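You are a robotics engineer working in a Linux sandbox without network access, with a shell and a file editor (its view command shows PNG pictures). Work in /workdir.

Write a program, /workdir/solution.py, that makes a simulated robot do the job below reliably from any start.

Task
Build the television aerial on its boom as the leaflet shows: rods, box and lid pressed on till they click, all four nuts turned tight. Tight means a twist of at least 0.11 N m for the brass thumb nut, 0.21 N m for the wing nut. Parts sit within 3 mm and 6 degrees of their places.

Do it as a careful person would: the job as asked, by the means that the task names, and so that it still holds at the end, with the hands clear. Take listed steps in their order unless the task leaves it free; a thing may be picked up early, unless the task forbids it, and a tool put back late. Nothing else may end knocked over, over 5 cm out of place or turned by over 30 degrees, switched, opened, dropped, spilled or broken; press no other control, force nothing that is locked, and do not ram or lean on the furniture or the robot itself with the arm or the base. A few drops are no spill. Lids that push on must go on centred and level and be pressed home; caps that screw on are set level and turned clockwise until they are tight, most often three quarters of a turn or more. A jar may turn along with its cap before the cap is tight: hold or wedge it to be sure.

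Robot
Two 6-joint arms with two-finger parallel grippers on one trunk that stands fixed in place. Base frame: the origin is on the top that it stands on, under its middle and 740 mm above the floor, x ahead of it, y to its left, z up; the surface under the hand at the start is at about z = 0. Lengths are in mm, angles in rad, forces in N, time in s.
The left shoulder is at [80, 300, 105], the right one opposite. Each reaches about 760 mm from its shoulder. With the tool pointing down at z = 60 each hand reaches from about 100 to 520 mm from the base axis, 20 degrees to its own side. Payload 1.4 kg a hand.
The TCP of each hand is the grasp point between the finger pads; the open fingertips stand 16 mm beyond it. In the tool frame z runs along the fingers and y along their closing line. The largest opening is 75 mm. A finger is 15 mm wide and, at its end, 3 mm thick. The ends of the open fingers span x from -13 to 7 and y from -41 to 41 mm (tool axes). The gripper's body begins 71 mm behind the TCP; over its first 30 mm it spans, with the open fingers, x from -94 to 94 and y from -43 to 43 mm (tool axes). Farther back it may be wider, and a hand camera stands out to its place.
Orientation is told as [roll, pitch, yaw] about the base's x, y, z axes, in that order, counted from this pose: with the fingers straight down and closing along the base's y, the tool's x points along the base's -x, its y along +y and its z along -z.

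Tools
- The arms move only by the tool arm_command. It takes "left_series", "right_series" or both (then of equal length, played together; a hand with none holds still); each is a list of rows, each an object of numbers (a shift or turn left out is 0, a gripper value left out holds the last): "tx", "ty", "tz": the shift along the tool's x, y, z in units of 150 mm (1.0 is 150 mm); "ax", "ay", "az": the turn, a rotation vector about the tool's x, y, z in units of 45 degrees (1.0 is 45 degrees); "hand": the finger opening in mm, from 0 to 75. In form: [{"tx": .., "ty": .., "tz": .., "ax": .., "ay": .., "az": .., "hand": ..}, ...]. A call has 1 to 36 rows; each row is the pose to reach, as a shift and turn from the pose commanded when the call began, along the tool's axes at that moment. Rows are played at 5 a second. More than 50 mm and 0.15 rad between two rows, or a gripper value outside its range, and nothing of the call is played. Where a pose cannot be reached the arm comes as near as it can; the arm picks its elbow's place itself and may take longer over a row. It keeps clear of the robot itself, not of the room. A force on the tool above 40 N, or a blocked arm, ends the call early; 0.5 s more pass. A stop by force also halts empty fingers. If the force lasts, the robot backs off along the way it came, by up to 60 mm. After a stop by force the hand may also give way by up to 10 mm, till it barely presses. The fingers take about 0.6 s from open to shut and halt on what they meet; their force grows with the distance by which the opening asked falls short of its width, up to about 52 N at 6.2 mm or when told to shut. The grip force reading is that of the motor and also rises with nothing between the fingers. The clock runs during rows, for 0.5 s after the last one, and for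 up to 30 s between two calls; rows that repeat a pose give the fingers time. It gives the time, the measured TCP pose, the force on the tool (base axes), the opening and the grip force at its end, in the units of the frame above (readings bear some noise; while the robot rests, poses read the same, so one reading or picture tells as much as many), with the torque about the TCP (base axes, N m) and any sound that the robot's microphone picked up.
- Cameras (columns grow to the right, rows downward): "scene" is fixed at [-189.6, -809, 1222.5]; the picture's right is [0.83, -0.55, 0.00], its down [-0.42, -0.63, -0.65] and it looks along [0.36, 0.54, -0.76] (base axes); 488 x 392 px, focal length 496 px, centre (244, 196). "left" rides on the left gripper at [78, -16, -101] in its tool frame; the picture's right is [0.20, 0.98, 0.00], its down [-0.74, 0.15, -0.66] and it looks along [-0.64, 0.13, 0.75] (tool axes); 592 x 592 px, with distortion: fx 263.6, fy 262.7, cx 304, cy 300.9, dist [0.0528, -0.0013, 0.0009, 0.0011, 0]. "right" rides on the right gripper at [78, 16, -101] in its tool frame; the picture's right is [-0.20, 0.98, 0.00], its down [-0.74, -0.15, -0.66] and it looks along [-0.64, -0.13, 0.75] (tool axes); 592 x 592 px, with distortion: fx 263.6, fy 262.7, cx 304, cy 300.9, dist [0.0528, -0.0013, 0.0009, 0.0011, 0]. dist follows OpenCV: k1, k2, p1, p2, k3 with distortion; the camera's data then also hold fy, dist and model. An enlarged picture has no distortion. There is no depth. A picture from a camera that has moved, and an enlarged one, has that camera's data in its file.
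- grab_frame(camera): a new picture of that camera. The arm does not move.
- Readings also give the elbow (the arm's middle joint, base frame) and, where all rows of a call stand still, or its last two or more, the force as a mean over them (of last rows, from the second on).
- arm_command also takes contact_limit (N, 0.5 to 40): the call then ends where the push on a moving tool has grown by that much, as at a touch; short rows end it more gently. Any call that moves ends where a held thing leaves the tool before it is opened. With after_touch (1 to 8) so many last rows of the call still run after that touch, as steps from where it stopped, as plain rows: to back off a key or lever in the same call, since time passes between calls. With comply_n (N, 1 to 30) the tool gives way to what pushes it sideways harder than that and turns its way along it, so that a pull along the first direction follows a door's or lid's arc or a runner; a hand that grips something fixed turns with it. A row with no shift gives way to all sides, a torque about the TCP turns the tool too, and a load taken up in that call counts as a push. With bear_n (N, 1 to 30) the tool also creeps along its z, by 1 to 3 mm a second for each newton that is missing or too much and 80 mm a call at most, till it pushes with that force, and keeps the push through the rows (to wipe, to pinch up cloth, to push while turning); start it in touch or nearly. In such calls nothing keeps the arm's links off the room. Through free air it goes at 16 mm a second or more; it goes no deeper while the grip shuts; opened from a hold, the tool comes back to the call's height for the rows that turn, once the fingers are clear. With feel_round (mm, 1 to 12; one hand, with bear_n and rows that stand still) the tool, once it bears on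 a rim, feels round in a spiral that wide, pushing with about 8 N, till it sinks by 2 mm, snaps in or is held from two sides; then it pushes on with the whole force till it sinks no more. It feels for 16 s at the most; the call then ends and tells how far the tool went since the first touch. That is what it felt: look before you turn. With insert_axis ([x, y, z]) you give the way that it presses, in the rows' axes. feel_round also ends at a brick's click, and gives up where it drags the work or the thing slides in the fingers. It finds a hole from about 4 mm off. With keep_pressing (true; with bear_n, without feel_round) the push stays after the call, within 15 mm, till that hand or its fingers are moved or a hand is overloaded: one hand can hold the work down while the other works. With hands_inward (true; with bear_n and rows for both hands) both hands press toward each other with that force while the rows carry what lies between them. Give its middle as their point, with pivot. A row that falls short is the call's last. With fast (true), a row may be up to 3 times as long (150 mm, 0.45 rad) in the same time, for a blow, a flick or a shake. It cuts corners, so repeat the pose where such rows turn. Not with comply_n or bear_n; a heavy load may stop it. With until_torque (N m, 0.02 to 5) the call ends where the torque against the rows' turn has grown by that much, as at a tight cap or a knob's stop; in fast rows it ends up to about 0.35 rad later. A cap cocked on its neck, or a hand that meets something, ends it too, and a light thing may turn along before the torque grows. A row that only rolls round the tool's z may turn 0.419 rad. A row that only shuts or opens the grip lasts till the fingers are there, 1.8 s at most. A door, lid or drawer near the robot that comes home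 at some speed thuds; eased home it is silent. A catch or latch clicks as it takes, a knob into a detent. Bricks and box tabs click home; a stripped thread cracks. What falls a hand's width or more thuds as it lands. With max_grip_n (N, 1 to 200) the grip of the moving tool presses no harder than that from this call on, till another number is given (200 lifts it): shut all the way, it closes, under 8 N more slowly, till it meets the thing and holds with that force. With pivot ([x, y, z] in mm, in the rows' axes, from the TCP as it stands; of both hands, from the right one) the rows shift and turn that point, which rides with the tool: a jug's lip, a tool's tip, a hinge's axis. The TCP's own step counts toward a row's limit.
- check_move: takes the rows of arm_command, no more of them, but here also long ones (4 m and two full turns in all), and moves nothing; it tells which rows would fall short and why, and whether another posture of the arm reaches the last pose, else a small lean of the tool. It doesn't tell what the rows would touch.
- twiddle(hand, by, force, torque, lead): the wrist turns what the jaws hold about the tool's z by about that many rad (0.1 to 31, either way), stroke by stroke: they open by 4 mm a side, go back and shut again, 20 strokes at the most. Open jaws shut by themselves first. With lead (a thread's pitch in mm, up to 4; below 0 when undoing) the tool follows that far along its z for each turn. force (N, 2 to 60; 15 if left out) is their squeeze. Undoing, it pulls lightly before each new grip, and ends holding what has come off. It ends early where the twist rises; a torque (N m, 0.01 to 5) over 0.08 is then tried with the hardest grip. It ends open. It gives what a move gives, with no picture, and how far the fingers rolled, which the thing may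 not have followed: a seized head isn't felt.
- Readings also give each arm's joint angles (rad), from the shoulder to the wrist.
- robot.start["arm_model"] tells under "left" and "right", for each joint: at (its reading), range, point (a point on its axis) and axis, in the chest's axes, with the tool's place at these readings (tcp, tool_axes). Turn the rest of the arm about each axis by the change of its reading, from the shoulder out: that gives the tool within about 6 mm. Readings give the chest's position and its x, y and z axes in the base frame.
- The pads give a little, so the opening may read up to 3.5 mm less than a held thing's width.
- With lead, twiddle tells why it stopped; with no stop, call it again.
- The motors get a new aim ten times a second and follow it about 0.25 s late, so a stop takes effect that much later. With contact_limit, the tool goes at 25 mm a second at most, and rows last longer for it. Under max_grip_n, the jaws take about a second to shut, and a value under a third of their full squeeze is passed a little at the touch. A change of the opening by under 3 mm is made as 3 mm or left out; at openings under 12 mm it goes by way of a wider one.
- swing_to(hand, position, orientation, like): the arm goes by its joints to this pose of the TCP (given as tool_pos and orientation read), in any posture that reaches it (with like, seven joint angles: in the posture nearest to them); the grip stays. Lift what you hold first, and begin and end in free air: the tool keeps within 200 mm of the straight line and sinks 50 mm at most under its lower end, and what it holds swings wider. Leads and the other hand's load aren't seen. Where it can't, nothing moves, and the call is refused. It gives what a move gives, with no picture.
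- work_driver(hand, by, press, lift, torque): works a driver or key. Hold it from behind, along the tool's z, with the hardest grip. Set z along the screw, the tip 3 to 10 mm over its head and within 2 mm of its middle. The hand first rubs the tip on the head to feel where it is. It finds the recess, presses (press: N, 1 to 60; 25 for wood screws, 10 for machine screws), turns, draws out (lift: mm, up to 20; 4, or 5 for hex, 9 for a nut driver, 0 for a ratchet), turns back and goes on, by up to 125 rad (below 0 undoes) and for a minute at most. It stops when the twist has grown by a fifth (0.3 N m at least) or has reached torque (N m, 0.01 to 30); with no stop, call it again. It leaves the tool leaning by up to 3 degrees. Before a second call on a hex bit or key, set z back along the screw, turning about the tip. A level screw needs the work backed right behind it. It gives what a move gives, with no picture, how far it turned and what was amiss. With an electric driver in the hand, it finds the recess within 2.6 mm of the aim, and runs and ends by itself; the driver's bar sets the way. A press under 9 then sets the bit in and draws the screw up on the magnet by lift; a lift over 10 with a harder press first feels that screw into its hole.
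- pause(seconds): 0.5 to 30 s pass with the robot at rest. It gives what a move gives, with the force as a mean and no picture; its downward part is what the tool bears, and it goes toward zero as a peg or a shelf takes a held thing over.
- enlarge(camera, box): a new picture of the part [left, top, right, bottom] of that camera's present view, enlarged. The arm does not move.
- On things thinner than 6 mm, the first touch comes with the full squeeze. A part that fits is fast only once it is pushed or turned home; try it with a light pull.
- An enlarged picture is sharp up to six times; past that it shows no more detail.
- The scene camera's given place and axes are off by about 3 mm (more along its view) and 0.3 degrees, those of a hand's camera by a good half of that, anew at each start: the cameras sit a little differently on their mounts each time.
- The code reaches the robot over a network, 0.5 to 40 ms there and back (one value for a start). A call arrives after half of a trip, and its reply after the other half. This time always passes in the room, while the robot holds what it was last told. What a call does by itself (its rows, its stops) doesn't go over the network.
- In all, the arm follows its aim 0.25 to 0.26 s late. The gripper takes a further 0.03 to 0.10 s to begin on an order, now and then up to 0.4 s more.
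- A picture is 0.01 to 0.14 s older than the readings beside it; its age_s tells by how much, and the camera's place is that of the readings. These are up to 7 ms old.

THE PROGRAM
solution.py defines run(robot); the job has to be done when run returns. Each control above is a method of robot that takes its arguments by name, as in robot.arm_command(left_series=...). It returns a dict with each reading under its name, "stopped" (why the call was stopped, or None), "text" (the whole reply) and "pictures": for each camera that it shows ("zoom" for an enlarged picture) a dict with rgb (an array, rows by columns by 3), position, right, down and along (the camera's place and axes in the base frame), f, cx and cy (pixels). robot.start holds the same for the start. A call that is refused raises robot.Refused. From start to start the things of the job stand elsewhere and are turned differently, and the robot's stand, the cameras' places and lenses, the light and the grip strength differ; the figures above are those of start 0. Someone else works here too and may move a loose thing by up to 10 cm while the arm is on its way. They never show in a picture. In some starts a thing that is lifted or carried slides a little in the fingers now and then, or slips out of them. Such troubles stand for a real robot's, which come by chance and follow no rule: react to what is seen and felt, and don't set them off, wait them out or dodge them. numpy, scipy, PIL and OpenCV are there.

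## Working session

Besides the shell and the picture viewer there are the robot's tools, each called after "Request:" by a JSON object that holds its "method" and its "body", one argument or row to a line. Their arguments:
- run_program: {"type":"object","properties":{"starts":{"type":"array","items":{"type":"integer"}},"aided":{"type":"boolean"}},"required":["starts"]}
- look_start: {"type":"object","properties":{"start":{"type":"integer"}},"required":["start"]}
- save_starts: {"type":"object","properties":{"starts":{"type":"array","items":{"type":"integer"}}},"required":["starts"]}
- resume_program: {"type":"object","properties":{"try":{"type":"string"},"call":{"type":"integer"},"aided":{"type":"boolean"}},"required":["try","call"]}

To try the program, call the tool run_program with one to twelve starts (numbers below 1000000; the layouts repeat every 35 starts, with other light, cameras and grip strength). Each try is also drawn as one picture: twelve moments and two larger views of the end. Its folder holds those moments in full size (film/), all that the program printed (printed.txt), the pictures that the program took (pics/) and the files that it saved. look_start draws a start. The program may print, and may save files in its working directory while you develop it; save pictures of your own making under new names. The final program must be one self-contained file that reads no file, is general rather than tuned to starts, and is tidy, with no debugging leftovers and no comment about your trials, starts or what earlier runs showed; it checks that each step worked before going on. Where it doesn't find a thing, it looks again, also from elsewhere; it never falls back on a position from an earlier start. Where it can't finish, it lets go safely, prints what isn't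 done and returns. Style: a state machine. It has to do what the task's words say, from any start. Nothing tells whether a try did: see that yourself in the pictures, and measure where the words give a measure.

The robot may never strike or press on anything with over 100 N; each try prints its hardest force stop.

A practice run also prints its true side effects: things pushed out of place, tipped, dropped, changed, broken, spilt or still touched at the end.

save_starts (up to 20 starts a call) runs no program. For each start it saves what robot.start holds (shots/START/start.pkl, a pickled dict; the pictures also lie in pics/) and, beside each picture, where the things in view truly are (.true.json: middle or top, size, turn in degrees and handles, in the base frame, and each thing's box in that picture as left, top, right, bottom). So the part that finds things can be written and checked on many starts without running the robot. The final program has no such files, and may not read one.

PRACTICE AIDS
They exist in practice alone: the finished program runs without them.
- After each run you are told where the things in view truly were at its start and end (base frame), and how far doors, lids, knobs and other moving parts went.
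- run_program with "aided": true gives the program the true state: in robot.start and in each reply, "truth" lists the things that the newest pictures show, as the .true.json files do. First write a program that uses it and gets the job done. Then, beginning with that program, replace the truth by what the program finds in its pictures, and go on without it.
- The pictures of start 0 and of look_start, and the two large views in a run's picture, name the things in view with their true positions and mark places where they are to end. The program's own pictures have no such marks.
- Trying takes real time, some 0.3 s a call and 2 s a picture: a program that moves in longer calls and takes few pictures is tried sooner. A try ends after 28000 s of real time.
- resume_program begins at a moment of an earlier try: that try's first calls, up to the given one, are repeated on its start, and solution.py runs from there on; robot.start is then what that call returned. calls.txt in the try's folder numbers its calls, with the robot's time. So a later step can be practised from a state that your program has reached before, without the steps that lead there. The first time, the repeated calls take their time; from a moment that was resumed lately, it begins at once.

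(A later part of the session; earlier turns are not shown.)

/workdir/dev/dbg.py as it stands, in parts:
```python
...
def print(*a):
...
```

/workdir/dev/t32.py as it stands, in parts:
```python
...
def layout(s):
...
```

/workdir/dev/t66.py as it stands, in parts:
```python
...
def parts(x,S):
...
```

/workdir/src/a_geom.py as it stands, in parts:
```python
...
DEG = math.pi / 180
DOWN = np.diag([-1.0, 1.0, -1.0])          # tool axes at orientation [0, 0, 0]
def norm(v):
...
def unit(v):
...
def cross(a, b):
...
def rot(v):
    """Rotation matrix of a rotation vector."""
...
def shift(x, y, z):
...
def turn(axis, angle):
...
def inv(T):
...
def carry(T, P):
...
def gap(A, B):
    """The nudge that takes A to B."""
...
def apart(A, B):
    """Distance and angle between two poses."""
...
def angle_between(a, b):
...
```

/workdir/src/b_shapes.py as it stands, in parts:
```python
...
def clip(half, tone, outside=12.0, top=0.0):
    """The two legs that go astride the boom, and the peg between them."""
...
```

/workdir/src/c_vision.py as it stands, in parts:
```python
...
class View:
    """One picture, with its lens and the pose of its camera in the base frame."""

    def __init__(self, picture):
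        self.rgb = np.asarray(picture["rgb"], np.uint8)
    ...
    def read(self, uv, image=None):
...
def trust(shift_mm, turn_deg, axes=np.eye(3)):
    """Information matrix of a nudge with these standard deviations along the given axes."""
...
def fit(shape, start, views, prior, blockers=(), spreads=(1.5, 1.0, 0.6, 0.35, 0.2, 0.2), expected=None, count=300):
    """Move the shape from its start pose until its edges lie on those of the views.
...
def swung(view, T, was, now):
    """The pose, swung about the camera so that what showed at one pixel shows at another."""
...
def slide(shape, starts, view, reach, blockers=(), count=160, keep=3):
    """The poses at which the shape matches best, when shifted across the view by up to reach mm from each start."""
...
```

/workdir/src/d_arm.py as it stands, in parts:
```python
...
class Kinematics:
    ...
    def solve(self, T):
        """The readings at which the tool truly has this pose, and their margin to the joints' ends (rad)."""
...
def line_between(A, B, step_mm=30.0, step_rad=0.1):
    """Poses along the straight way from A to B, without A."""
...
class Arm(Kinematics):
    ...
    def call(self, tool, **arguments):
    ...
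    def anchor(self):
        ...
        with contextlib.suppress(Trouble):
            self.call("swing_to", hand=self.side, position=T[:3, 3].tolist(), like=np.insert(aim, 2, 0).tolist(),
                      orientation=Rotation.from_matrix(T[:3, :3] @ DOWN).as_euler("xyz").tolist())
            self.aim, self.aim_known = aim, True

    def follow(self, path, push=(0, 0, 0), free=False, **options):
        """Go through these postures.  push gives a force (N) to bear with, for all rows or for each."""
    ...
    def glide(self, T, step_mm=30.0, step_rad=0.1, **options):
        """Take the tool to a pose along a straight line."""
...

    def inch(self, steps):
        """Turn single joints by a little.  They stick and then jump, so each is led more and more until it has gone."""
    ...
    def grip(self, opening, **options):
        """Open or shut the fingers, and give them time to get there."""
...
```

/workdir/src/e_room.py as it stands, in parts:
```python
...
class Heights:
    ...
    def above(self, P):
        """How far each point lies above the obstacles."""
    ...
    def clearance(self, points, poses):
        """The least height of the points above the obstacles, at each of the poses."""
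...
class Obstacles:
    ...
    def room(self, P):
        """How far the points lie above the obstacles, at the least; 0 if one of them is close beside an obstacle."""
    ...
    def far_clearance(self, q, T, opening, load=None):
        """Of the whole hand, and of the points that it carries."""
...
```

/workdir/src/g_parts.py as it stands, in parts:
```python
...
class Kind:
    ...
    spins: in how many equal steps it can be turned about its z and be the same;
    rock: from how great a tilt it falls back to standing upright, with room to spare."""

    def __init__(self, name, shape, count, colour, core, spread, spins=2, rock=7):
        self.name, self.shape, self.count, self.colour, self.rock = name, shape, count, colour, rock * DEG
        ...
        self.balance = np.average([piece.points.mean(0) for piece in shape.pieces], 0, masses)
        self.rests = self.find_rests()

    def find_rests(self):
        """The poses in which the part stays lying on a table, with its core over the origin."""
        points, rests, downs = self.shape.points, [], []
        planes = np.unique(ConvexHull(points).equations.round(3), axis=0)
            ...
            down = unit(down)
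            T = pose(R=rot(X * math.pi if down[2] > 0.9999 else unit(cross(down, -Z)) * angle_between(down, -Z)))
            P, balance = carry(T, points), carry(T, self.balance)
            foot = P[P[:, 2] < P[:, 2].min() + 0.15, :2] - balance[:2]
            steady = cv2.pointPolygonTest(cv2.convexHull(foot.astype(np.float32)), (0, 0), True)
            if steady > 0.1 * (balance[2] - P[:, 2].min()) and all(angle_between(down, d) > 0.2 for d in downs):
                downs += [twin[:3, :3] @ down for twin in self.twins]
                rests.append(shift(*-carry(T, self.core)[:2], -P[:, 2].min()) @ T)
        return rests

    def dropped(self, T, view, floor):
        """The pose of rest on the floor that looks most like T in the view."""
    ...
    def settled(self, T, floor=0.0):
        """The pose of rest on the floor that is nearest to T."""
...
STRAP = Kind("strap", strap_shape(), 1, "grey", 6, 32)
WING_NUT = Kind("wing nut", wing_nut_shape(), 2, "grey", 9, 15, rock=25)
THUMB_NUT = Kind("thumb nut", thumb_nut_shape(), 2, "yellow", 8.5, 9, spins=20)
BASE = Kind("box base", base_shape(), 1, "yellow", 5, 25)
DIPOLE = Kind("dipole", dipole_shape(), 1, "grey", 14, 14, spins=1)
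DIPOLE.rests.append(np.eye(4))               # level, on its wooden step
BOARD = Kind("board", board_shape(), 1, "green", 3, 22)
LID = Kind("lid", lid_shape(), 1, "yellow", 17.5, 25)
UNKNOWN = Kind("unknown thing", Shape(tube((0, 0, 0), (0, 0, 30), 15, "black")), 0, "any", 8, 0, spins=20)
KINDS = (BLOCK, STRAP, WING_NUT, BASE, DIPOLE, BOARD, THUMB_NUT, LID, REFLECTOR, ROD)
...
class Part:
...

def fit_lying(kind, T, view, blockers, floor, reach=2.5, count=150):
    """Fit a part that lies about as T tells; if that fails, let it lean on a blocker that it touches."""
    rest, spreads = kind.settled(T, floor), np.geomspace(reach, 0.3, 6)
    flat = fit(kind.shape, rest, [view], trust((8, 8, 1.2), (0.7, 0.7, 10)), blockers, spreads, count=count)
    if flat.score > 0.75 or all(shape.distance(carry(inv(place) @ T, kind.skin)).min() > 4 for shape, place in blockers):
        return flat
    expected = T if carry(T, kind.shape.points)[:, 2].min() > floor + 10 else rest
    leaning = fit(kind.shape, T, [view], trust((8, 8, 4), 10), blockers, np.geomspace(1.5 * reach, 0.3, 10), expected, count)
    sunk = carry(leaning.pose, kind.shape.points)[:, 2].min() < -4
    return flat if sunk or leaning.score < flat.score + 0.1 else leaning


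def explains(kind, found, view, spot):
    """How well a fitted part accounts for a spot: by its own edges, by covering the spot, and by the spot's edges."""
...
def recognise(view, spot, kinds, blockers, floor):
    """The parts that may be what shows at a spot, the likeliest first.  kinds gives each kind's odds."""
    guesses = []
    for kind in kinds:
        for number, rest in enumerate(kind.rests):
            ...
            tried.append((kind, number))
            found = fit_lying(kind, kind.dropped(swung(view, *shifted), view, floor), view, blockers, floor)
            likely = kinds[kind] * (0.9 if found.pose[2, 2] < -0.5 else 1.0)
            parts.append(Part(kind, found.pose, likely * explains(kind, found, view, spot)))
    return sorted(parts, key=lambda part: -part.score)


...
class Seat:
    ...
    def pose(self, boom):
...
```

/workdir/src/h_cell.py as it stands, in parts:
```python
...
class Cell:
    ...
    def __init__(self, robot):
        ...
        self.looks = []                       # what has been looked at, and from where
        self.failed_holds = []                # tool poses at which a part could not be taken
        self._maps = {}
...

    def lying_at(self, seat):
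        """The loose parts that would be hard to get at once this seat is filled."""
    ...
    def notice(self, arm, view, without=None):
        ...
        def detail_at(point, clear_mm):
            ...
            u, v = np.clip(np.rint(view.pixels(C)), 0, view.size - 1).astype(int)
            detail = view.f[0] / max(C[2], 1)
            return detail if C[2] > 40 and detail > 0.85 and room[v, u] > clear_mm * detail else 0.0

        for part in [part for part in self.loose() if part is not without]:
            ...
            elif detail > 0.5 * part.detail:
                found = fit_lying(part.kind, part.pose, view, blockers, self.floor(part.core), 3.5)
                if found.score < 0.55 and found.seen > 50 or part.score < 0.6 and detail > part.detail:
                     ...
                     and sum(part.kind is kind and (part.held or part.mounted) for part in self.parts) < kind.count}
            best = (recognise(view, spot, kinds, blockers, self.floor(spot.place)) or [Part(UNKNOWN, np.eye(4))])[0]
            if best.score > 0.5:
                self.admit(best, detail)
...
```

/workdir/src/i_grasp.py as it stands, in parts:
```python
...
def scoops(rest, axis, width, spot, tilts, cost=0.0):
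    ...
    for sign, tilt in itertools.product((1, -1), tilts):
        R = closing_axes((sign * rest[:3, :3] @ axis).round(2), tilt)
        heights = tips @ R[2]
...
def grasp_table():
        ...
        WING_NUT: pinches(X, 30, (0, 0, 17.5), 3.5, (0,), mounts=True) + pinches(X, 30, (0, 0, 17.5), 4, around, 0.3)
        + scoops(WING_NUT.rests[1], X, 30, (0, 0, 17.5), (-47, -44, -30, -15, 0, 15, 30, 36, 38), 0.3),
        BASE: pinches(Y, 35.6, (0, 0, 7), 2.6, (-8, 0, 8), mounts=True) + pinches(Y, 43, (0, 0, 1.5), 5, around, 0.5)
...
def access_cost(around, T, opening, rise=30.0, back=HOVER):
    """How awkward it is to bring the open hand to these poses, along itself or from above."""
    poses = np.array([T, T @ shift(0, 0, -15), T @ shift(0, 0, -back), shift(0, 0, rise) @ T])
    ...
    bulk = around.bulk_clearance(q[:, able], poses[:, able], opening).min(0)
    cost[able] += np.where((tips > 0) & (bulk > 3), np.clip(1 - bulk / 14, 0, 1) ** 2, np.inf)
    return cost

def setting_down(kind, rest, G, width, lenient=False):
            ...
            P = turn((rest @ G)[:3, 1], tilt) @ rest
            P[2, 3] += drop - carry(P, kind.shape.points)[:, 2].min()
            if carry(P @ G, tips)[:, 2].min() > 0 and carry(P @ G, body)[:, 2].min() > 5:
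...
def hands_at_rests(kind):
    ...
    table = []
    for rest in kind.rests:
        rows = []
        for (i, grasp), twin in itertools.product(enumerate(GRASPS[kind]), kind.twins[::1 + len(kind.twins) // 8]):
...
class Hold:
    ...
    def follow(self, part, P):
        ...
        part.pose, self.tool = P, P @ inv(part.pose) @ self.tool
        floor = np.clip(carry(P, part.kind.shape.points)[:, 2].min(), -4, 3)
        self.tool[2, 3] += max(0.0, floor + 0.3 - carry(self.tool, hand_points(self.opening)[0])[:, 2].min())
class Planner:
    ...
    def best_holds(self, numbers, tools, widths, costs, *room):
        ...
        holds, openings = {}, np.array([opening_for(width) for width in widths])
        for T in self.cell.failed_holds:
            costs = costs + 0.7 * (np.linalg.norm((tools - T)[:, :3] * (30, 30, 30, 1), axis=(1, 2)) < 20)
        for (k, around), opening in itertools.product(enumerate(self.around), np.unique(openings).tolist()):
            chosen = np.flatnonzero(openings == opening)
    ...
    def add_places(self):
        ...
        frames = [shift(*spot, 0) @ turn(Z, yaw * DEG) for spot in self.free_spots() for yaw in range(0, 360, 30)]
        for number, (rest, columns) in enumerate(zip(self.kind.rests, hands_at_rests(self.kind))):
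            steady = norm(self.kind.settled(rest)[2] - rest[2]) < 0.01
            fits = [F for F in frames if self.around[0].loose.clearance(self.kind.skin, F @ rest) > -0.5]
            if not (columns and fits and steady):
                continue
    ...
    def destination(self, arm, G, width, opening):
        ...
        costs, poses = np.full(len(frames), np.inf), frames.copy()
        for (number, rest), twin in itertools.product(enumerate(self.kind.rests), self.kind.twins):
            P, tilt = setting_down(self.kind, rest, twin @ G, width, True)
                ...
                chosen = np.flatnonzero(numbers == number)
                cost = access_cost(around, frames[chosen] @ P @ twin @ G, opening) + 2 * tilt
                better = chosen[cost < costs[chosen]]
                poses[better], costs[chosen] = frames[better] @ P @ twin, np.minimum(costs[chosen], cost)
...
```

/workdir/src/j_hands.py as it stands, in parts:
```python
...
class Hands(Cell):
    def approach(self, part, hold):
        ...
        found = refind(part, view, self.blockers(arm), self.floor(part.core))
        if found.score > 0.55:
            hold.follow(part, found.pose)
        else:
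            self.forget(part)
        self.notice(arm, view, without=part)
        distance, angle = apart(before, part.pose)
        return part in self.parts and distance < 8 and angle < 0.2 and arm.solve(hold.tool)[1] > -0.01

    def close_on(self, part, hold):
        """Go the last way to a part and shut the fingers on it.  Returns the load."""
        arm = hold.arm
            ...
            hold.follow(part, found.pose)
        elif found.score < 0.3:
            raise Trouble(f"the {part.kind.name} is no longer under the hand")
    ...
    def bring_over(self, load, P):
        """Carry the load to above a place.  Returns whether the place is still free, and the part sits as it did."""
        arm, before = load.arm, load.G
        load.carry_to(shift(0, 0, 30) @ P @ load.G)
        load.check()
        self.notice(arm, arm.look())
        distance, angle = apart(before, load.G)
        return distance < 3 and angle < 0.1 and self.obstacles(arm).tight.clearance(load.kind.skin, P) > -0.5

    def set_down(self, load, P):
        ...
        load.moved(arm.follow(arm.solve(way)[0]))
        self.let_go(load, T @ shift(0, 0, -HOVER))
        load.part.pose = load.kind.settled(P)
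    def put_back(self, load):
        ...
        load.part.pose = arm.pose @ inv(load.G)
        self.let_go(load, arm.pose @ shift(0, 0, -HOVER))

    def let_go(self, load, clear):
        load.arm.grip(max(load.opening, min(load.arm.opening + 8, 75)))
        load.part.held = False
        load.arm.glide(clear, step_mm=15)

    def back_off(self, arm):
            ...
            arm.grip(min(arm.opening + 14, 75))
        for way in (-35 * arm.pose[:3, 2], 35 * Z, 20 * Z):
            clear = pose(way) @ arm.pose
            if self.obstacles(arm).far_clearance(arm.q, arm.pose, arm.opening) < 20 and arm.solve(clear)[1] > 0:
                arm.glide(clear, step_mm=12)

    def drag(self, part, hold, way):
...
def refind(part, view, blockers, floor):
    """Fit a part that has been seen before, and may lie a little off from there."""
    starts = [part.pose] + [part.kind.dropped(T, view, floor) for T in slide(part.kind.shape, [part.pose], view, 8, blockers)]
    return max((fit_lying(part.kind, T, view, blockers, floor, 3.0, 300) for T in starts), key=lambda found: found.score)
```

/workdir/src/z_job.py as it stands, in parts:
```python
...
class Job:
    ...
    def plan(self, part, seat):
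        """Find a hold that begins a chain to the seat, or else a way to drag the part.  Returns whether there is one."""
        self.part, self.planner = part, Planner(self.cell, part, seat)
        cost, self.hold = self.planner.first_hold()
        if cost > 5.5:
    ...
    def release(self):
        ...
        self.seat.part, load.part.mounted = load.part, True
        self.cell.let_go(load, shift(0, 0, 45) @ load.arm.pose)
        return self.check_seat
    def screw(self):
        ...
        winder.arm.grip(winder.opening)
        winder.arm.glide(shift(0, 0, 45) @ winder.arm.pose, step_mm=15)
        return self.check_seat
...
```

```bash
cd /workdir && cat > dev/ed.py <<'EOF'
def sub(f,a,b,n=1):
    s=open('/workdir/src/'+f).read();assert s.count(a)>=1,(f,a);assert n==0 or s.count(a)==n,(f,a,s.count(a));open('/workdir/src/'+f,'w').write(s.replace(a,b))
EOF
python - <<'EOF'
exec(open('dev/ed.py').read())
sub('d_arm.py','''            self.call("swing_to", hand=self.side, position=T[:3, 3].tolist(), like=np.insert(aim, 2, 0).tolist(),
                      orientation=Rotation.from_matrix(T[:3, :3] @ DOWN).as_euler("xyz").tolist())
            self.aim, self.aim_known = aim, True
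''','''            reply = self.call("swing_to", hand=self.side, position=T[:3, 3].tolist(), like=np.insert(aim, 2, 0).tolist(),
                              orientation=Rotation.from_matrix(T[:3, :3] @ DOWN).as_euler("xyz").tolist())
            self.aim, self.aim_known = aim, not reply["stopped"]
''')
sub('c_vision.py','''    """One picture, with its lens and the pose of its camera in the base frame."""
''','''    """One picture, with its lens and the pose of its camera in the base frame."""
    height_doubt = 1.3                       # mm, of the camera's place
''')
sub('g_parts.py','''    rock: from how great a tilt it falls back to standing upright, with room to spare."""

    def __init__(self, name, shape, count, colour, core, spread, spins=2, rock=7):''','''    rock: from how great a tilt it falls back to standing upright, with room to spare;
    perches: sides on which it may be found lying, but which it is not to be set down on."""

    def __init__(self, name, shape, count, colour, core, spread, spins=2, rock=7, perches=()):''')
sub('g_parts.py','''        self.rests = self.find_rests()

    def find_rests(self):
        """The poses in which the part stays lying on a table, with its core over the origin."""
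''','''        self.steady_rests = self.find_rests()
        self.rests = self.steady_rests + [self.rest_on(unit(down)) for down in perches]

    def rest_on(self, down):
        """The pose in which this side of the part lies on a table, with its core over the origin."""
        T = pose(R=rot(X * math.pi if down[2] > 0.9999 else unit(cross(down, -Z)) * angle_between(down, -Z)))
        return shift(*-carry(T, self.core)[:2], -carry(T, self.shape.points)[:, 2].min()) @ T

    def find_rests(self):
        """The poses in which the part stays lying."""
''')
sub('g_parts.py','''            T = pose(R=rot(X * math.pi if down[2] > 0.9999 else unit(cross(down, -Z)) * angle_between(down, -Z)))
            P, balance = carry(T, points), carry(T, self.balance)
            foot = P[P[:, 2] < P[:, 2].min() + 0.15, :2] - balance[:2]
''','''            T = self.rest_on(down)
            P, balance = carry(T, points), carry(T, self.balance)
            foot = P[P[:, 2] < 0.15, :2] - balance[:2]
''')
sub('g_parts.py','steady > 0.1 * (balance[2] - P[:, 2].min()) and','steady > 0.1 * balance[2] and')
sub('g_parts.py','rests.append(shift(*-carry(T, self.core)[:2], -P[:, 2].min()) @ T)','rests.append(T)')
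sub('g_parts.py','"grey", 9, 15, rock=25)','"grey", 9, 15, rock=25, perches=[(0.27, -1, 0), (-0.27, -1, 0)])')
sub('g_parts.py','''14, 14, spins=1)
DIPOLE.rests.append(np.eye(4))               # level, on its wooden step
''','''14, 14, spins=1, perches=[-Z])
''')
sub('g_parts.py','''def fit_lying(kind, T, view, blockers, floor, reach=2.5, count=150):
    """Fit a part that lies about as T tells; if that fails, let it lean on a blocker that it touches."""
    rest, spreads = kind.settled(T, floor), np.geomspace(reach, 0.3, 6)
    flat = fit(kind.shape, rest, [view], trust((8, 8, 1.2), (0.7, 0.7, 10)), blockers, spreads, count=count)
    if flat.score > 0.75 or all(shape.distance(carry(inv(place) @ T, kind.skin)).min() > 4 for shape, place in blockers):
        return flat
    expected = T if carry(T, kind.shape.points)[:, 2].min() > floor + 10 else rest
    leaning = fit(kind.shape, T, [view], trust((8, 8, 4), 10), blockers, np.geomspace(1.5 * reach, 0.3, 10), expected, count)
    sunk = carry(leaning.pose, kind.shape.points)[:, 2].min() < -4
    return flat if sunk or leaning.score < flat.score + 0.1 else leaning
''','''def fit_lying(kind, T, view, blockers, floor, reach=2.5, count=150, askew=0.0):
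    """Fit a part that lies about as T tells.  Let it lean if it touches a blocker, or if it scores under askew."""
    rest, doubt = kind.settled(T, floor), view.height_doubt
    start = shift(0, 0, np.clip((carry(T, kind.core) - carry(rest, kind.core))[2], -2 * doubt, 2 * doubt)) @ rest
    flat = fit(kind.shape, start, [view], trust((8, 8, doubt), (0.7, 0.7, 10)), blockers, np.geomspace(reach, 0.3, 6), rest, count)
    if flat.score > 0.75 or flat.score >= askew and all(shape.distance(carry(inv(place) @ T, kind.skin)).min() > 4
                                                        for shape, place in blockers):
        return flat
    expected = T if kind.underside(T) > floor + 10 or apart(T, rest)[1] > 0.2 else rest
    leaning = fit(kind.shape, T, [view], trust((8, 8, 3 + doubt), 10), blockers, np.geomspace(1.5 * reach, 0.3, 10), expected, count)
    return flat if kind.underside(leaning.pose) < -3 * doubt or leaning.score < flat.score + 0.1 else leaning
''')
sub('g_parts.py','''    def dropped(self''','''    def underside(self, T):
        """The height of the part's lowest point."""
        return carry(T, self.shape.points)[:, 2].min()

    def dropped(self''')
sub('g_parts.py','-carry(T, self.shape.points)[:, 2].min()) @ T','-self.underside(T)) @ T')
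sub('g_parts.py','''    """The parts that may be what shows at a spot, the likeliest first.  kinds gives each kind's odds."""
    guesses = []
''','''    """The part that is likeliest to be what shows at a spot, or None.  kinds gives each kind's odds."""
    def fitted(kind, T, askew=0.0):
        found = fit_lying(kind, T, view, blockers, floor, askew=askew)
        likely = kinds[kind] * (0.9 if found.pose[2, 2] < -0.5 else 1.0)
        return Part(kind, found.pose, likely * explains(kind, found, view, spot))

    guesses = []
''')
sub('g_parts.py','''            found = fit_lying(kind, kind.dropped(swung(view, *shifted), view, floor), view, blockers, floor)
            likely = kinds[kind] * (0.9 if found.pose[2, 2] < -0.5 else 1.0)
            parts.append(Part(kind, found.pose, likely * explains(kind, found, view, spot)))
    return sorted(parts, key=lambda part: -part.score)
''','''            parts.append(fitted(kind, kind.dropped(swung(view, *shifted), view, floor)))
    parts.sort(key=lambda part: -part.score)
    if parts and 0.3 < parts[0].score < 0.62:
        parts += [part for part in [fitted(part.kind, part.pose, 0.75) for part in parts[:3]] if part.score > 0.65]
    return max(parts, key=lambda part: part.score, default=None)
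''')
sub('h_cell.py','''            best = (recognise(view, spot, kinds, blockers, self.floor(spot.place)) or [Part(UNKNOWN, np.eye(4))])[0]
            if best.score > 0.5:''','''            best = recognise(view, spot, kinds, blockers, self.floor(spot.place))
            if best and best.score > 0.5:''')
sub('h_cell.py','''            detail = view.f[0] / max(C[2], 1)
            return detail if C[2] > 40 and detail > 0.85 and room[v, u] > clear_mm * detail else 0.0
''','''            detail, steep = view.f[0] / max(C[2], 1), view.pose[2, 3] - point[2] > 0.4 * norm(C)
            return detail if steep and C[2] > 40 and detail > 0.85 and room[v, u] > clear_mm * detail else 0.0
''')
sub('h_cell.py','self.floor(part.core), 3.5)','self.floor(part.core), 3.5, askew=0.55)')
sub('j_hands.py','''    starts = [part.pose] + [part.kind.dropped(T, view, floor) for T in slide(part.kind.shape, [part.pose], view, 8, blockers)]
    return max((fit_lying(part.kind, T, view, blockers, floor, 3.0, 300) for T in starts), key=lambda found: found.score)
''','''    slid = slide(part.kind.shape, [part.pose], view, 6 + 1.5 * view.height_doubt, blockers)
    starts = [part.pose] + slid + [part.kind.dropped(T, view, floor) for T in slid]
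    return max((fit_lying(part.kind, T, view, blockers, floor, 3.0, 300, 0.62) for T in starts), key=lambda found: found.score)
''')
# grasps
sub('i_grasp.py','R = closing_axes((sign * rest[:3, :3] @ axis).round(2), tilt)','R = closing_axes(unit(sign * (rest[:3, :3] @ axis) * (1, 1, 0)), tilt)')
sub('i_grasp.py','''        + scoops(WING_NUT.rests[1], X, 30, (0, 0, 17.5), (-47, -44, -30, -15, 0, 15, 30, 36, 38), 0.3),''',
'''        + [g for rest in WING_NUT.rests[1:] for g in scoops(rest, X, 30, (0, 0, 17.5), (-47, -44, -30, -15, 0, 15, 30, 36, 38), 0.3)],''')
sub('i_grasp.py','''    cost[able] += np.where((tips > 0) & (bulk > 3), np.clip(1 - bulk / 14, 0, 1) ** 2, np.inf)
''','''    blind = around.tight.clearance(np.linspace((70, 0, -102), (8, 0, -4), 14), T[able]) < 0
    cost[able] += np.where((tips > 0) & (bulk > 3), np.clip(1 - bulk / 14, 0, 1) ** 2 + blind, np.inf)
''')
sub('i_grasp.py','''along itself or from above."""''','''along itself or from above, with the camera's view free."""''')
sub('i_grasp.py','P[2, 3] += drop - carry(P, kind.shape.points)[:, 2].min()','P[2, 3] += drop - kind.underside(P)')
sub('i_grasp.py','''    for rest in kind.rests:
        rows = []''','''    for rest in kind.steady_rests:
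        rows = []''')
sub('i_grasp.py','np.clip(carry(P, part.kind.shape.points)[:, 2].min(), -4, 3)','np.clip(part.kind.underside(P), -3 * self.arm.height_doubt, 3)')
sub('i_grasp.py','''        for T in self.cell.failed_holds:
            costs = costs + 0.7 * (np.linalg.norm((tools - T)[:, :3] * (30, 30, 30, 1), axis=(1, 2)) < 20)
''','''        costs = costs + self.cell.mistrust(tools)
''')
sub('h_cell.py','''    def lying_at(self''','''    def mistrust(self, tools):
        """The cost of these tool poses for being near to ones that have not worked."""
        return sum(0.7 * (np.linalg.norm((tools - T)[:, :3] * (30, 30, 30, 1), axis=(1, 2)) < 20) for T in self.failed_holds)

    def lying_at(self''')
sub('h_cell.py','# tool poses at which a part could not be taken','# tool poses at which a part could not be taken or set down')
sub('i_grasp.py','''        for number, (rest, columns) in enumerate(zip(self.kind.rests, hands_at_rests(self.kind))):
            steady = norm(self.kind.settled(rest)[2] - rest[2]) < 0.01
''','''        for number, (rest, columns) in enumerate(zip(self.kind.rests, hands_at_rests(self.kind))):
''')
sub('i_grasp.py','if not (columns and fits and steady):','if not (columns and fits):')
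sub('i_grasp.py','''itertools.product(enumerate(self.kind.rests), self.kind.twins):''','''itertools.product(enumerate(self.kind.steady_rests), self.kind.twins):''')
sub('i_grasp.py','''                cost = access_cost(around, frames[chosen] @ P @ twin @ G, opening) + 2 * tilt
''','''                tools = frames[chosen] @ P @ twin @ G
                cost = access_cost(around, tools, opening) + 2 * tilt + self.cell.mistrust(tools)
''')
# hands
sub('j_hands.py','''        if found.score > 0.55:
            hold.follow(part, found.pose)
        else:
            self.forget(part)
        self.notice(arm, view, without=part)
        distance, angle = apart(before, part.pose)
        return part in self.parts and distance < 8 and angle < 0.2 and arm.solve(hold.tool)[1] > -0.01
''','''        if found.score > 0.55:
            hold.follow(part, found.pose)
        else:
            self.forget(part)
        self.notice(arm, view, without=part)
        moved, reachable = gap(before, part.pose), arm.solve(hold.tool)[1] > -0.01
        if part not in self.parts or not reachable:
            self.failed_holds.append(hold.tool)
        return part in self.parts and reachable and norm(moved[:2]) < 8 and norm(moved[3:]) < 0.2
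''')
sub('j_hands.py','elif found.score < 0.3:','elif found.score < 0.3 and found.seen > 60:')
sub('j_hands.py','''        arm, before = load.arm, load.G
        load.carry_to(shift(0, 0, 30) @ P @ load.G)
''','''        arm, before = load.arm, load.G
        try:
            load.carry_to(shift(0, 0, 30) @ P @ load.G)
        except Trouble:
            self.failed_holds.append(P @ load.G)
            raise
''')
sub('j_hands.py','self.let_go(load, T @ shift(0, 0, -HOVER))','self.let_go(load, -HOVER * T[:3, 2])')
sub('j_hands.py','self.let_go(load, arm.pose @ shift(0, 0, -HOVER))','self.let_go(load, -HOVER * arm.pose[:3, 2])')
sub('j_hands.py','''    def let_go(self, load, clear):
        load.arm.grip(max(load.opening, min(load.arm.opening + 8, 75)))
        load.part.held = False
        load.arm.glide(clear, step_mm=15)
''','''    def let_go(self, load, way):
        load.arm.grip(max(load.opening, min(load.arm.opening + 8, 75)))
        load.part.held = False
        load.arm.withdraw(way)
''')
sub('d_arm.py','''    def inch(self''','''    def withdraw(self, way):
        """Take the hand away by a shift, or by as much of it as the arm can."""
        path, margin = self.solve(line_between(self.pose, pose(way) @ self.pose, 12))
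        able = np.cumprod(margin > -0.03) > 0
        if able.any():
            self.follow(path[able])

    def inch(self''')
sub('j_hands.py','''        for way in (-35 * arm.pose[:3, 2], 35 * Z, 20 * Z):
            clear = pose(way) @ arm.pose
            if self.obstacles(arm).far_clearance(arm.q, arm.pose, arm.opening) < 20 and arm.solve(clear)[1] > 0:
                arm.glide(clear, step_mm=12)
''','''        for way in (-35 * arm.pose[:3, 2], 35 * Z, 20 * Z):
            if self.obstacles(arm).far_clearance(arm.q, arm.pose, arm.opening) < 20:
                arm.withdraw(way)
''')
sub('z_job.py','self.cell.let_go(load, shift(0, 0, 45) @ load.arm.pose)','self.cell.let_go(load, 45 * Z)')
sub('z_job.py','winder.arm.glide(shift(0, 0, 45) @ winder.arm.pose, step_mm=15)','winder.arm.withdraw(45 * Z)')
sub('z_job.py','''        self.part, self.planner = part, Planner(self.cell, part, seat)
''','''        underside = part.kind.underside(part.pose)
        part.pose = shift(0, 0, -underside * (underside < 4.5)) @ part.pose
        self.part, self.planner = part, Planner(self.cell, part, seat)
''')
EOF
cat > dev/t74.py <<'EOF'
from t32 import *
# every kind x every rest: chain cost at handy places
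cell=layout(0);base=[p for p in cell.parts];S=seats()
for k in KINDS:
    if len(sys.argv)>1 and k.name not in sys.argv[1:]: continue
    i=next(i for i,s in enumerate(S) if s.kind is k)
    for n,rest in enumerate(k.rests):
        out=[]
        for xy,yaw in(((480,330),0),((480,330),60),((480,330),130),((190,20),200),((190,20),290)):
            cell.parts=[Part(s.kind,s.pose(cell.boom),mounted=True) for s in S[:i]]
            p=Part(k,shift(*xy,0)@turn(Z,yaw*DEG)@rest);cell.parts.append(p)
            out.append(Planner(cell,p,S[i]).first_hold()[0])
        print(k.name,n,'*'*(n>=len(k.steady_rests)),-rest[2,:3].round(2),np.round(out,1),flush=True)
EOF
cd dev && time python t74.py
```

```text
0.7531378269195557
clamp block 0  [-0. -0. -1.] [0. 0. 0. 0. 0.]
clamp block 1  [-1. -0. -0.] [5.8 3.8 6.6 5.6 5.6]
clamp block 2  [-0. -0.  1.] [inf inf inf inf inf]
strap 0  [-0. -0. -1.] [0.  0.1 0.1 0.  0. ]
strap 1  [ 1.   -0.    0.09] [inf inf inf inf inf]
strap 2  [-0. -0.  1.] [inf inf inf inf inf]
wing nut 0  [-0. -0. -1.] [0.  0.3 0.3 0.  0. ]
wing nut 1  [-0.   -0.94  0.33] [2.8 4.6 4.6 4.4 4.4]
wing nut 2  [-0. -0.  1.] [inf inf inf inf inf]
wing nut 3 * [ 0.26 -0.97  0.  ] [2.7 5.4 3.9 2.6 3.4]
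wing nut 4 * [-0.26 -0.97  0.  ] [2.1 4.  5.4 2.2 5.2]
box base 0  [-0. -0. -1.] [0.1 0.1 0.1 0.  0. ]
box base 1  [-0.   -0.88 -0.48] [2.6 5.2 5.2 2.3 4.7]
box base 2  [-0.85 -0.    0.53] [9.9 9.9 8.  9.  7.1]
box base 3  [-0.   -0.75  0.66] [5.5 7.8 7.8 4.7 7.1]
dipole 0  [-0.   -0.23 -0.97] [0.2 0.5 0.5 0.2 0. ]
dipole 1  [-0.  1. -0.] [inf inf inf inf inf]
dipole 2  [-0.   -0.37  0.93] [inf inf inf inf inf]
dipole 3 * [-0. -0. -1.] [0.2 0.1 1.  0.  0. ]
board 0  [-0. -0. -1.] [0.2 0.  0.  0.  0. ]
board 1  [-0.    0.92  0.39] [inf inf inf inf inf]
board 2  [-0. -0.  1.] [inf inf inf inf inf]
thumb nut 0  [-0. -0. -1.] [0. 0. 0. 0. 0.]
thumb nut 1  [-0.99 -0.16 -0.  ] [5.2 3.6 inf inf 3.6]
thumb nut 2  [-0. -0.  1.] [inf inf inf inf inf]
lid 0  [-0. -0. -1.] [1.9 0.4 0.4 0.  0. ]
lid 1  [-1. -0. -0.] [3.8 2.  3.8 2.3 1.8]
lid 2  [-0. -1. -0.] [inf 4.1 4.  3.9 3.5]
lid 3  [-0. -0.  1.] [6.1 4.4 4.2 5.3 4.1]
reflector 0  [-0. -0. -1.] [0.2 0.1 0.1 0.  0. ]
reflector 1  [-0.  1. -0.] [3.7 2.1 3.7 1.8 3.8]
reflector 2  [-0. -0.  1.] [5.7 5.7 inf 5.2 6.9]
rod 0  [-0. -0. -1.] [0.2 0.1 0.1 0.  0. ]
rod 1  [-0.  1. -0.] [3.8 2.2 3.9 1.6 3.7]
rod 2  [-0. -0.  1.] [5.9 5.9 inf 5.2 6.9]
real	1m32.060s
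user	1m39.040s
sys	0m1.167s
```

```bash
cd /workdir && wc -l src/*.py && ls dev | head -120 && cat dev/build.py dev/mr.py
```

```text
   227 src/a_geom.py
   151 src/b_shapes.py
   272 src/c_vision.py
   306 src/d_arm.py
   128 src/e_room.py
   139 src/f_calib.py
   218 src/g_parts.py
   256 src/h_cell.py
   357 src/i_grasp.py
   213 src/j_hands.py
   149 src/k_mount.py
   114 src/l_screw.py
   258 src/z_job.py
  2788 total
base.py
build.py
cal035.pkl
dbg.py
ed.py
env.py
kin.py
l.sh
m1.py
m10.py
m11.py
m2.py
m3.py
m4.py
m5.py
m6.py
m7.py
m8.py
m9.py
m_survey.py
mbody.py
mosaic.py
mr.py
pfit.py
sh.py
shapes0.py
stats.py
t1.py
t10.py
t11.py
t12.py
t13.py
t14.py
t15.py
t16.py
t17.py
t18.py
t19.py
t2.py
t20.py
t21.py
t22.py
t23.py
t24.py
t25.py
t26.py
t27.py
t28.py
t29.py
t3.py
t30.py
t31.py
t32.py
t33.py
t34.py
t35.py
t36.py
t37.py
t4.py
t40.py
t41.py
t42.py
t43.py
t44.py
t45.py
t46.py
t47.py
t48.py
t49.py
t5.py
t50.py
t51.py
t52.py
t53.py
t54.py
t6.py
t60.py
t61.py
t62.py
t63.py
t64.py
t65.py
t66.py
t67.py
t68.py
t69.py
t7.py
t70.py
t71.py
t72.py
t73.py
t74.py
t8.py
t9.py
tr.sh
vw.py
import glob,sys
main=sys.argv[1] if len(sys.argv)>1 else None
parts=[open(f).read() for f in sorted(glob.glob('/workdir/src/[a-z]_*.py')) if not(main and '/z_' in f and 'NOZ' in open(main).read())]
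if main:
    parts.append(open('/workdir/dev/dbg.py').read())
    parts.append('CK=%r\n'%(glob.glob('/workdir/runs/'+sys.argv[2]+'*')[0] if len(sys.argv)>2 else None))
    if len(sys.argv)>2: print(parts[-1])
    parts.append(open(main).read())
src=''.join(parts).rstrip()+'\n';compile(src,'solution.py','exec')
open('/workdir/solution.py','w').write(src)
def run(robot):
    robot=Spy(robot)
    try:
        if CK: job,state=resume(robot)
        else: job=Job(robot);state=job.set_up
        job.run(state)
    except Exception:
        print(traceback.format_exc());raise
    _print('done',sum(s.done for s in job.seats),'of 19; cpu %.0f'%time.process_time())
```

```bash
cd /workdir && cat src/z_job.py
```

```text
# ---------------------------------------------------------------------------
# The job, as a state machine
# ---------------------------------------------------------------------------

class Job:
    """Each state is a method that returns the next state, or None at the end."""
    SETBACKS, MOVES, SEARCHES = 10, 24, 3    # allowed for one seat

    def __init__(self, robot):
        self.cell, self.seats = Hands(robot), seats()
        self.seat = self.part = self.planner = self.hold = self.load = self.fitter = self.way = None
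        self.aside = False                   # the part is only to be moved out of the way
        self.at_seat = False                 # the part has been brought over its seat
        self.setbacks = self.moves = self.searches = 0

    def run(self, state):
        while state:
            try:
                state = state()
            except Trouble as trouble:
                print(f"{state.__name__}: {trouble}")
                self.setbacks += 1
                state = self.after_trouble(state)

    def after_trouble(self, state):
        if state == self.finish:
            return self.report if self.setbacks > self.SETBACKS + 6 else self.finish
        if self.setbacks > self.SETBACKS:
            return self.finish
        if state in (self.approach, self.pick, self.drag):
            self.cell.failed_holds.append(self.hold.tool)
        return state if state in (self.set_up, self.calibrate, self.survey) else self.recover

    # Getting to know the room

    def set_up(self):
        cell = self.cell
        cell.park_both()
        cell.boom, share = find_boom(cell.robot)
        cell.leaflet, _ = scan_table(LEAFLET, scene_view(cell.robot), (520, 650), (-550, 550), 6)
        if share < 0.15:
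            raise Trouble("the boom does not show")
        return self.calibrate

    def calibrate(self):
        self.cell.calibrate()
        return self.survey

    def survey(self):
        cell = self.cell
        for place in cell.tiles():
            cell.scan(place)
        for part in cell.doubtful()[:8]:
            cell.look_again(part)
        cell.surveyed = True
        return self.choose

    def search(self):
        """Look for the part that is wanted next: at doubtful things first, then all over the table."""
        cell, kind = self.cell, self.seat.kind
        self.searches += 1
        alike = [part for part in cell.loose() if part.kind.colour == kind.colour and self.searches > 1]
        looks = [functools.partial(cell.look_again, part) for part in cell.doubtful() + alike]
        for look in looks + [functools.partial(cell.scan, place) for place in cell.tiles()]:
            look()
            if any(part.kind is kind for part in cell.loose()):
                return self.choose
        return self.search if self.searches < self.SEARCHES else self.finish

    def look_round(self):
        """Look for a part round the place where it was last known to be."""
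        cell, part = self.cell, self.part
        cell.forget(part)
        for offset in ((0, 0, 0), (0, 0, 0), (90, 0, 0), (-90, 0, 0), (0, 100, 0), (0, -100, 0)):
            if cell.missing(part.kind) > 0:
                cell.scan(part.core + offset, (260, 320, 400))
        return self.choose

    # Bringing a part to its seat

    def choose(self):
        cell = self.cell
        waiting = [seat for seat in self.seats if not seat.done]
        self.moves += 1
        if not waiting or self.moves > self.MOVES:
            return self.finish
        self.seat, self.at_seat = waiting[0], False
        if self.seat.part:
            return self.check_seat
        fitting = [part for part in cell.loose() if part.kind is self.seat.kind]
        if not fitting:
            return self.search
        fitting.sort(key=lambda part: (part is not self.part, part.score < 0.6, norm(part.core - self.seat.pose(cell.boom)[:3, 3])))
        in_the_way = cell.lying_at(self.seat) if self.moves < self.MOVES / 2 else []
        for part in in_the_way + fitting:
            seat = next((seat for seat in waiting if seat.kind is part.kind), None)
            if seat and self.plan(part, seat):
                self.aside = seat is not self.seat or any(other is not part for other in in_the_way)
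                return self.approach
        self.part = fitting[0]
        return self.look_round

    def plan(self, part, seat):
        """Find a hold that begins a chain to the seat, or else a way to drag the part.  Returns whether there is one."""
        underside = part.kind.underside(part.pose)
        part.pose = shift(0, 0, -underside * (underside < 4.5)) @ part.pose
        self.part, self.planner = part, Planner(self.cell, part, seat)
        cost, self.hold = self.planner.first_hold()
        if cost > 5.5:
            hold, self.way = find_pull(self.cell, part)
            self.hold = hold or self.hold
        return self.hold is not None

    def approach(self):
        if self.cell.approach(self.part, self.hold):
            return self.pick if self.hold.grasp else self.drag
        return self.choose if self.part in self.cell.parts else self.look_round

    def drag(self):
        self.cell.drag(self.part, self.hold, self.way)
        return self.look_round

    def pick(self):
        self.load = load = self.cell.close_on(self.part, self.hold)
        load.lift(30)
        load.check(load.squared())
        self.fitter = Fitter(self.cell, load, self.seat)
        return self.fit if load.grasp.mounts and not self.aside and self.fitter.can_reach() else self.put_down

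    def put_down(self):
        load = self.load
        for _ in range(3):
            place = self.planner.destination(load.arm, load.G, load.width, load.opening)
            if place is not None and self.cell.bring_over(load, place):
                self.cell.set_down(load, place)
                self.load = None
                return self.choose
            self.planner = Planner(self.cell, self.part, self.planner.seat)
        self.cell.failed_holds.append(self.hold.tool)
        return self.put_back

    def put_back(self):
        self.cell.put_back(self.load)
        self.load = None
        return self.look_round

    def fit(self):
        self.at_seat = True
        self.fitter.hover()
        if not self.fitter.can_reach():
            raise Trouble(f"the {self.part.kind.name} has slid too far in the hand")
        self.fitter.enter()
        return {"rests": self.release, "clicks": self.press, "screws": self.screw}[self.seat.fixing]

    def press(self):
        self.seat.fixed = self.fitter.press()
        if not self.seat.fixed:
            raise Trouble(f"the {self.part.kind.name} has not clicked")
        return self.release

    def release(self):
        load, self.load = self.load, None
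        self.seat.part, load.part.mounted = load.part, True
        self.cell.let_go(load, 45 * Z)
        return self.check_seat

    def screw(self):
        """Turn tight the nut that is in the hand, or the one that has been left on its stud."""
        seat, load, self.load = self.seat, self.load, None
        seat.part, self.part.held, self.part.mounted = self.part, False, True
        winder = Winder(self.cell, self.fitter.arm, seat)
        if load is None:
            winder.come_down()
        winder.run_down()
        seat.fixed, seat.part.pose = True, winder.nut
        winder.arm.grip(winder.opening)
        winder.arm.withdraw(45 * Z)
        return self.check_seat

    def check_seat(self):
        """See how the part lies on its seat, now that it has been let go."""
        cell, seat, part = self.cell, self.seat, self.part
        place = seat.pose(cell.boom)
        found = cell.find_at_seat(cell.active, seat, part.pose) if seat.part and cell.active else None
        for _ in range(2):
            if found is None:
                found = cell.find_at_seat(cell.face(place[:3, 3], (190, 240, 300)), seat, part.pose)
        off = carry(np.eye(4) if found is None else found, seat.key) - seat.key
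        on_line = found is not None and norm(off[:2]) < 3 and found[2, 2] > math.cos(8 * DEG)
        if seat.fixed or on_line and seat.fixing == "rests" and off[2] < 3:
            part.pose = place @ level(found) @ shift(*-level(found)[:3, 3]) if on_line and seat.fixing == "screws" else place
            return self.tick_off
        if found is not None:
            part.pose = place @ found
        if on_line and seat.fixing == "screws" and off[2] < seat.entry - 2:
            return self.screw
        seat.part, part.mounted = None, False
        return self.look_round if found is None else self.choose

    def tick_off(self):
        self.seat.part, self.part.mounted, self.seat.done = self.part, True, True
        self.setbacks = self.moves = self.searches = 0
        if all(seat.done for seat in self.seats if seat.kind is self.part.kind):
            for part in self.cell.loose():
                if part.kind is self.part.kind:
                    part.kind, part.pose, part.score = UNKNOWN, shift(*part.core[:2], 0), 0.0
        return self.choose

    # Setbacks, and the end

    def recover(self):
        """Get the hand into free air, and find out where the part has got to."""
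        load, arm = self.load, self.cell.active
        if load and load.part.held:
            arm.grip(0)
            load.part.pose = arm.pose @ inv(load.G)
            if not load.gone:
                return self.recover_load
            load.part.held = False
        self.load = None
        if arm:
            self.cell.back_off(arm)
        if self.part is None or self.seat.done:
            return self.choose
        near_seat = norm((self.part.core - self.seat.pose(self.cell.boom)[:3, 3])[:2]) < 45
        return self.check_seat if self.at_seat and near_seat or self.seat.part else self.look_round

    def recover_load(self):
        load = self.load
        if "snap" in load.arm.heard and self.at_seat:
            self.seat.fixed = True
            return self.release
        load.lift()
        try:
            load.check()
        except Trouble:
            return self.put_back
        self.at_seat = False
        return self.put_down if self.setbacks < self.SETBACKS - 2 else self.put_back

    def finish(self):
        cell, load, self.load = self.cell, self.load, None
        if load and load.part.held and not load.gone:
            load.lift()
            cell.put_back(load)
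        if cell.active:
            cell.back_off(cell.active)
            cell.park()
        return self.report

    def report(self):
        waiting = [seat.kind.name for seat in self.seats if not seat.done]
        print("Not done: " + ", ".join(waiting) if waiting else "The aerial is built.")


def run(robot):
    job = Job(robot)
    job.run(job.set_up)
```

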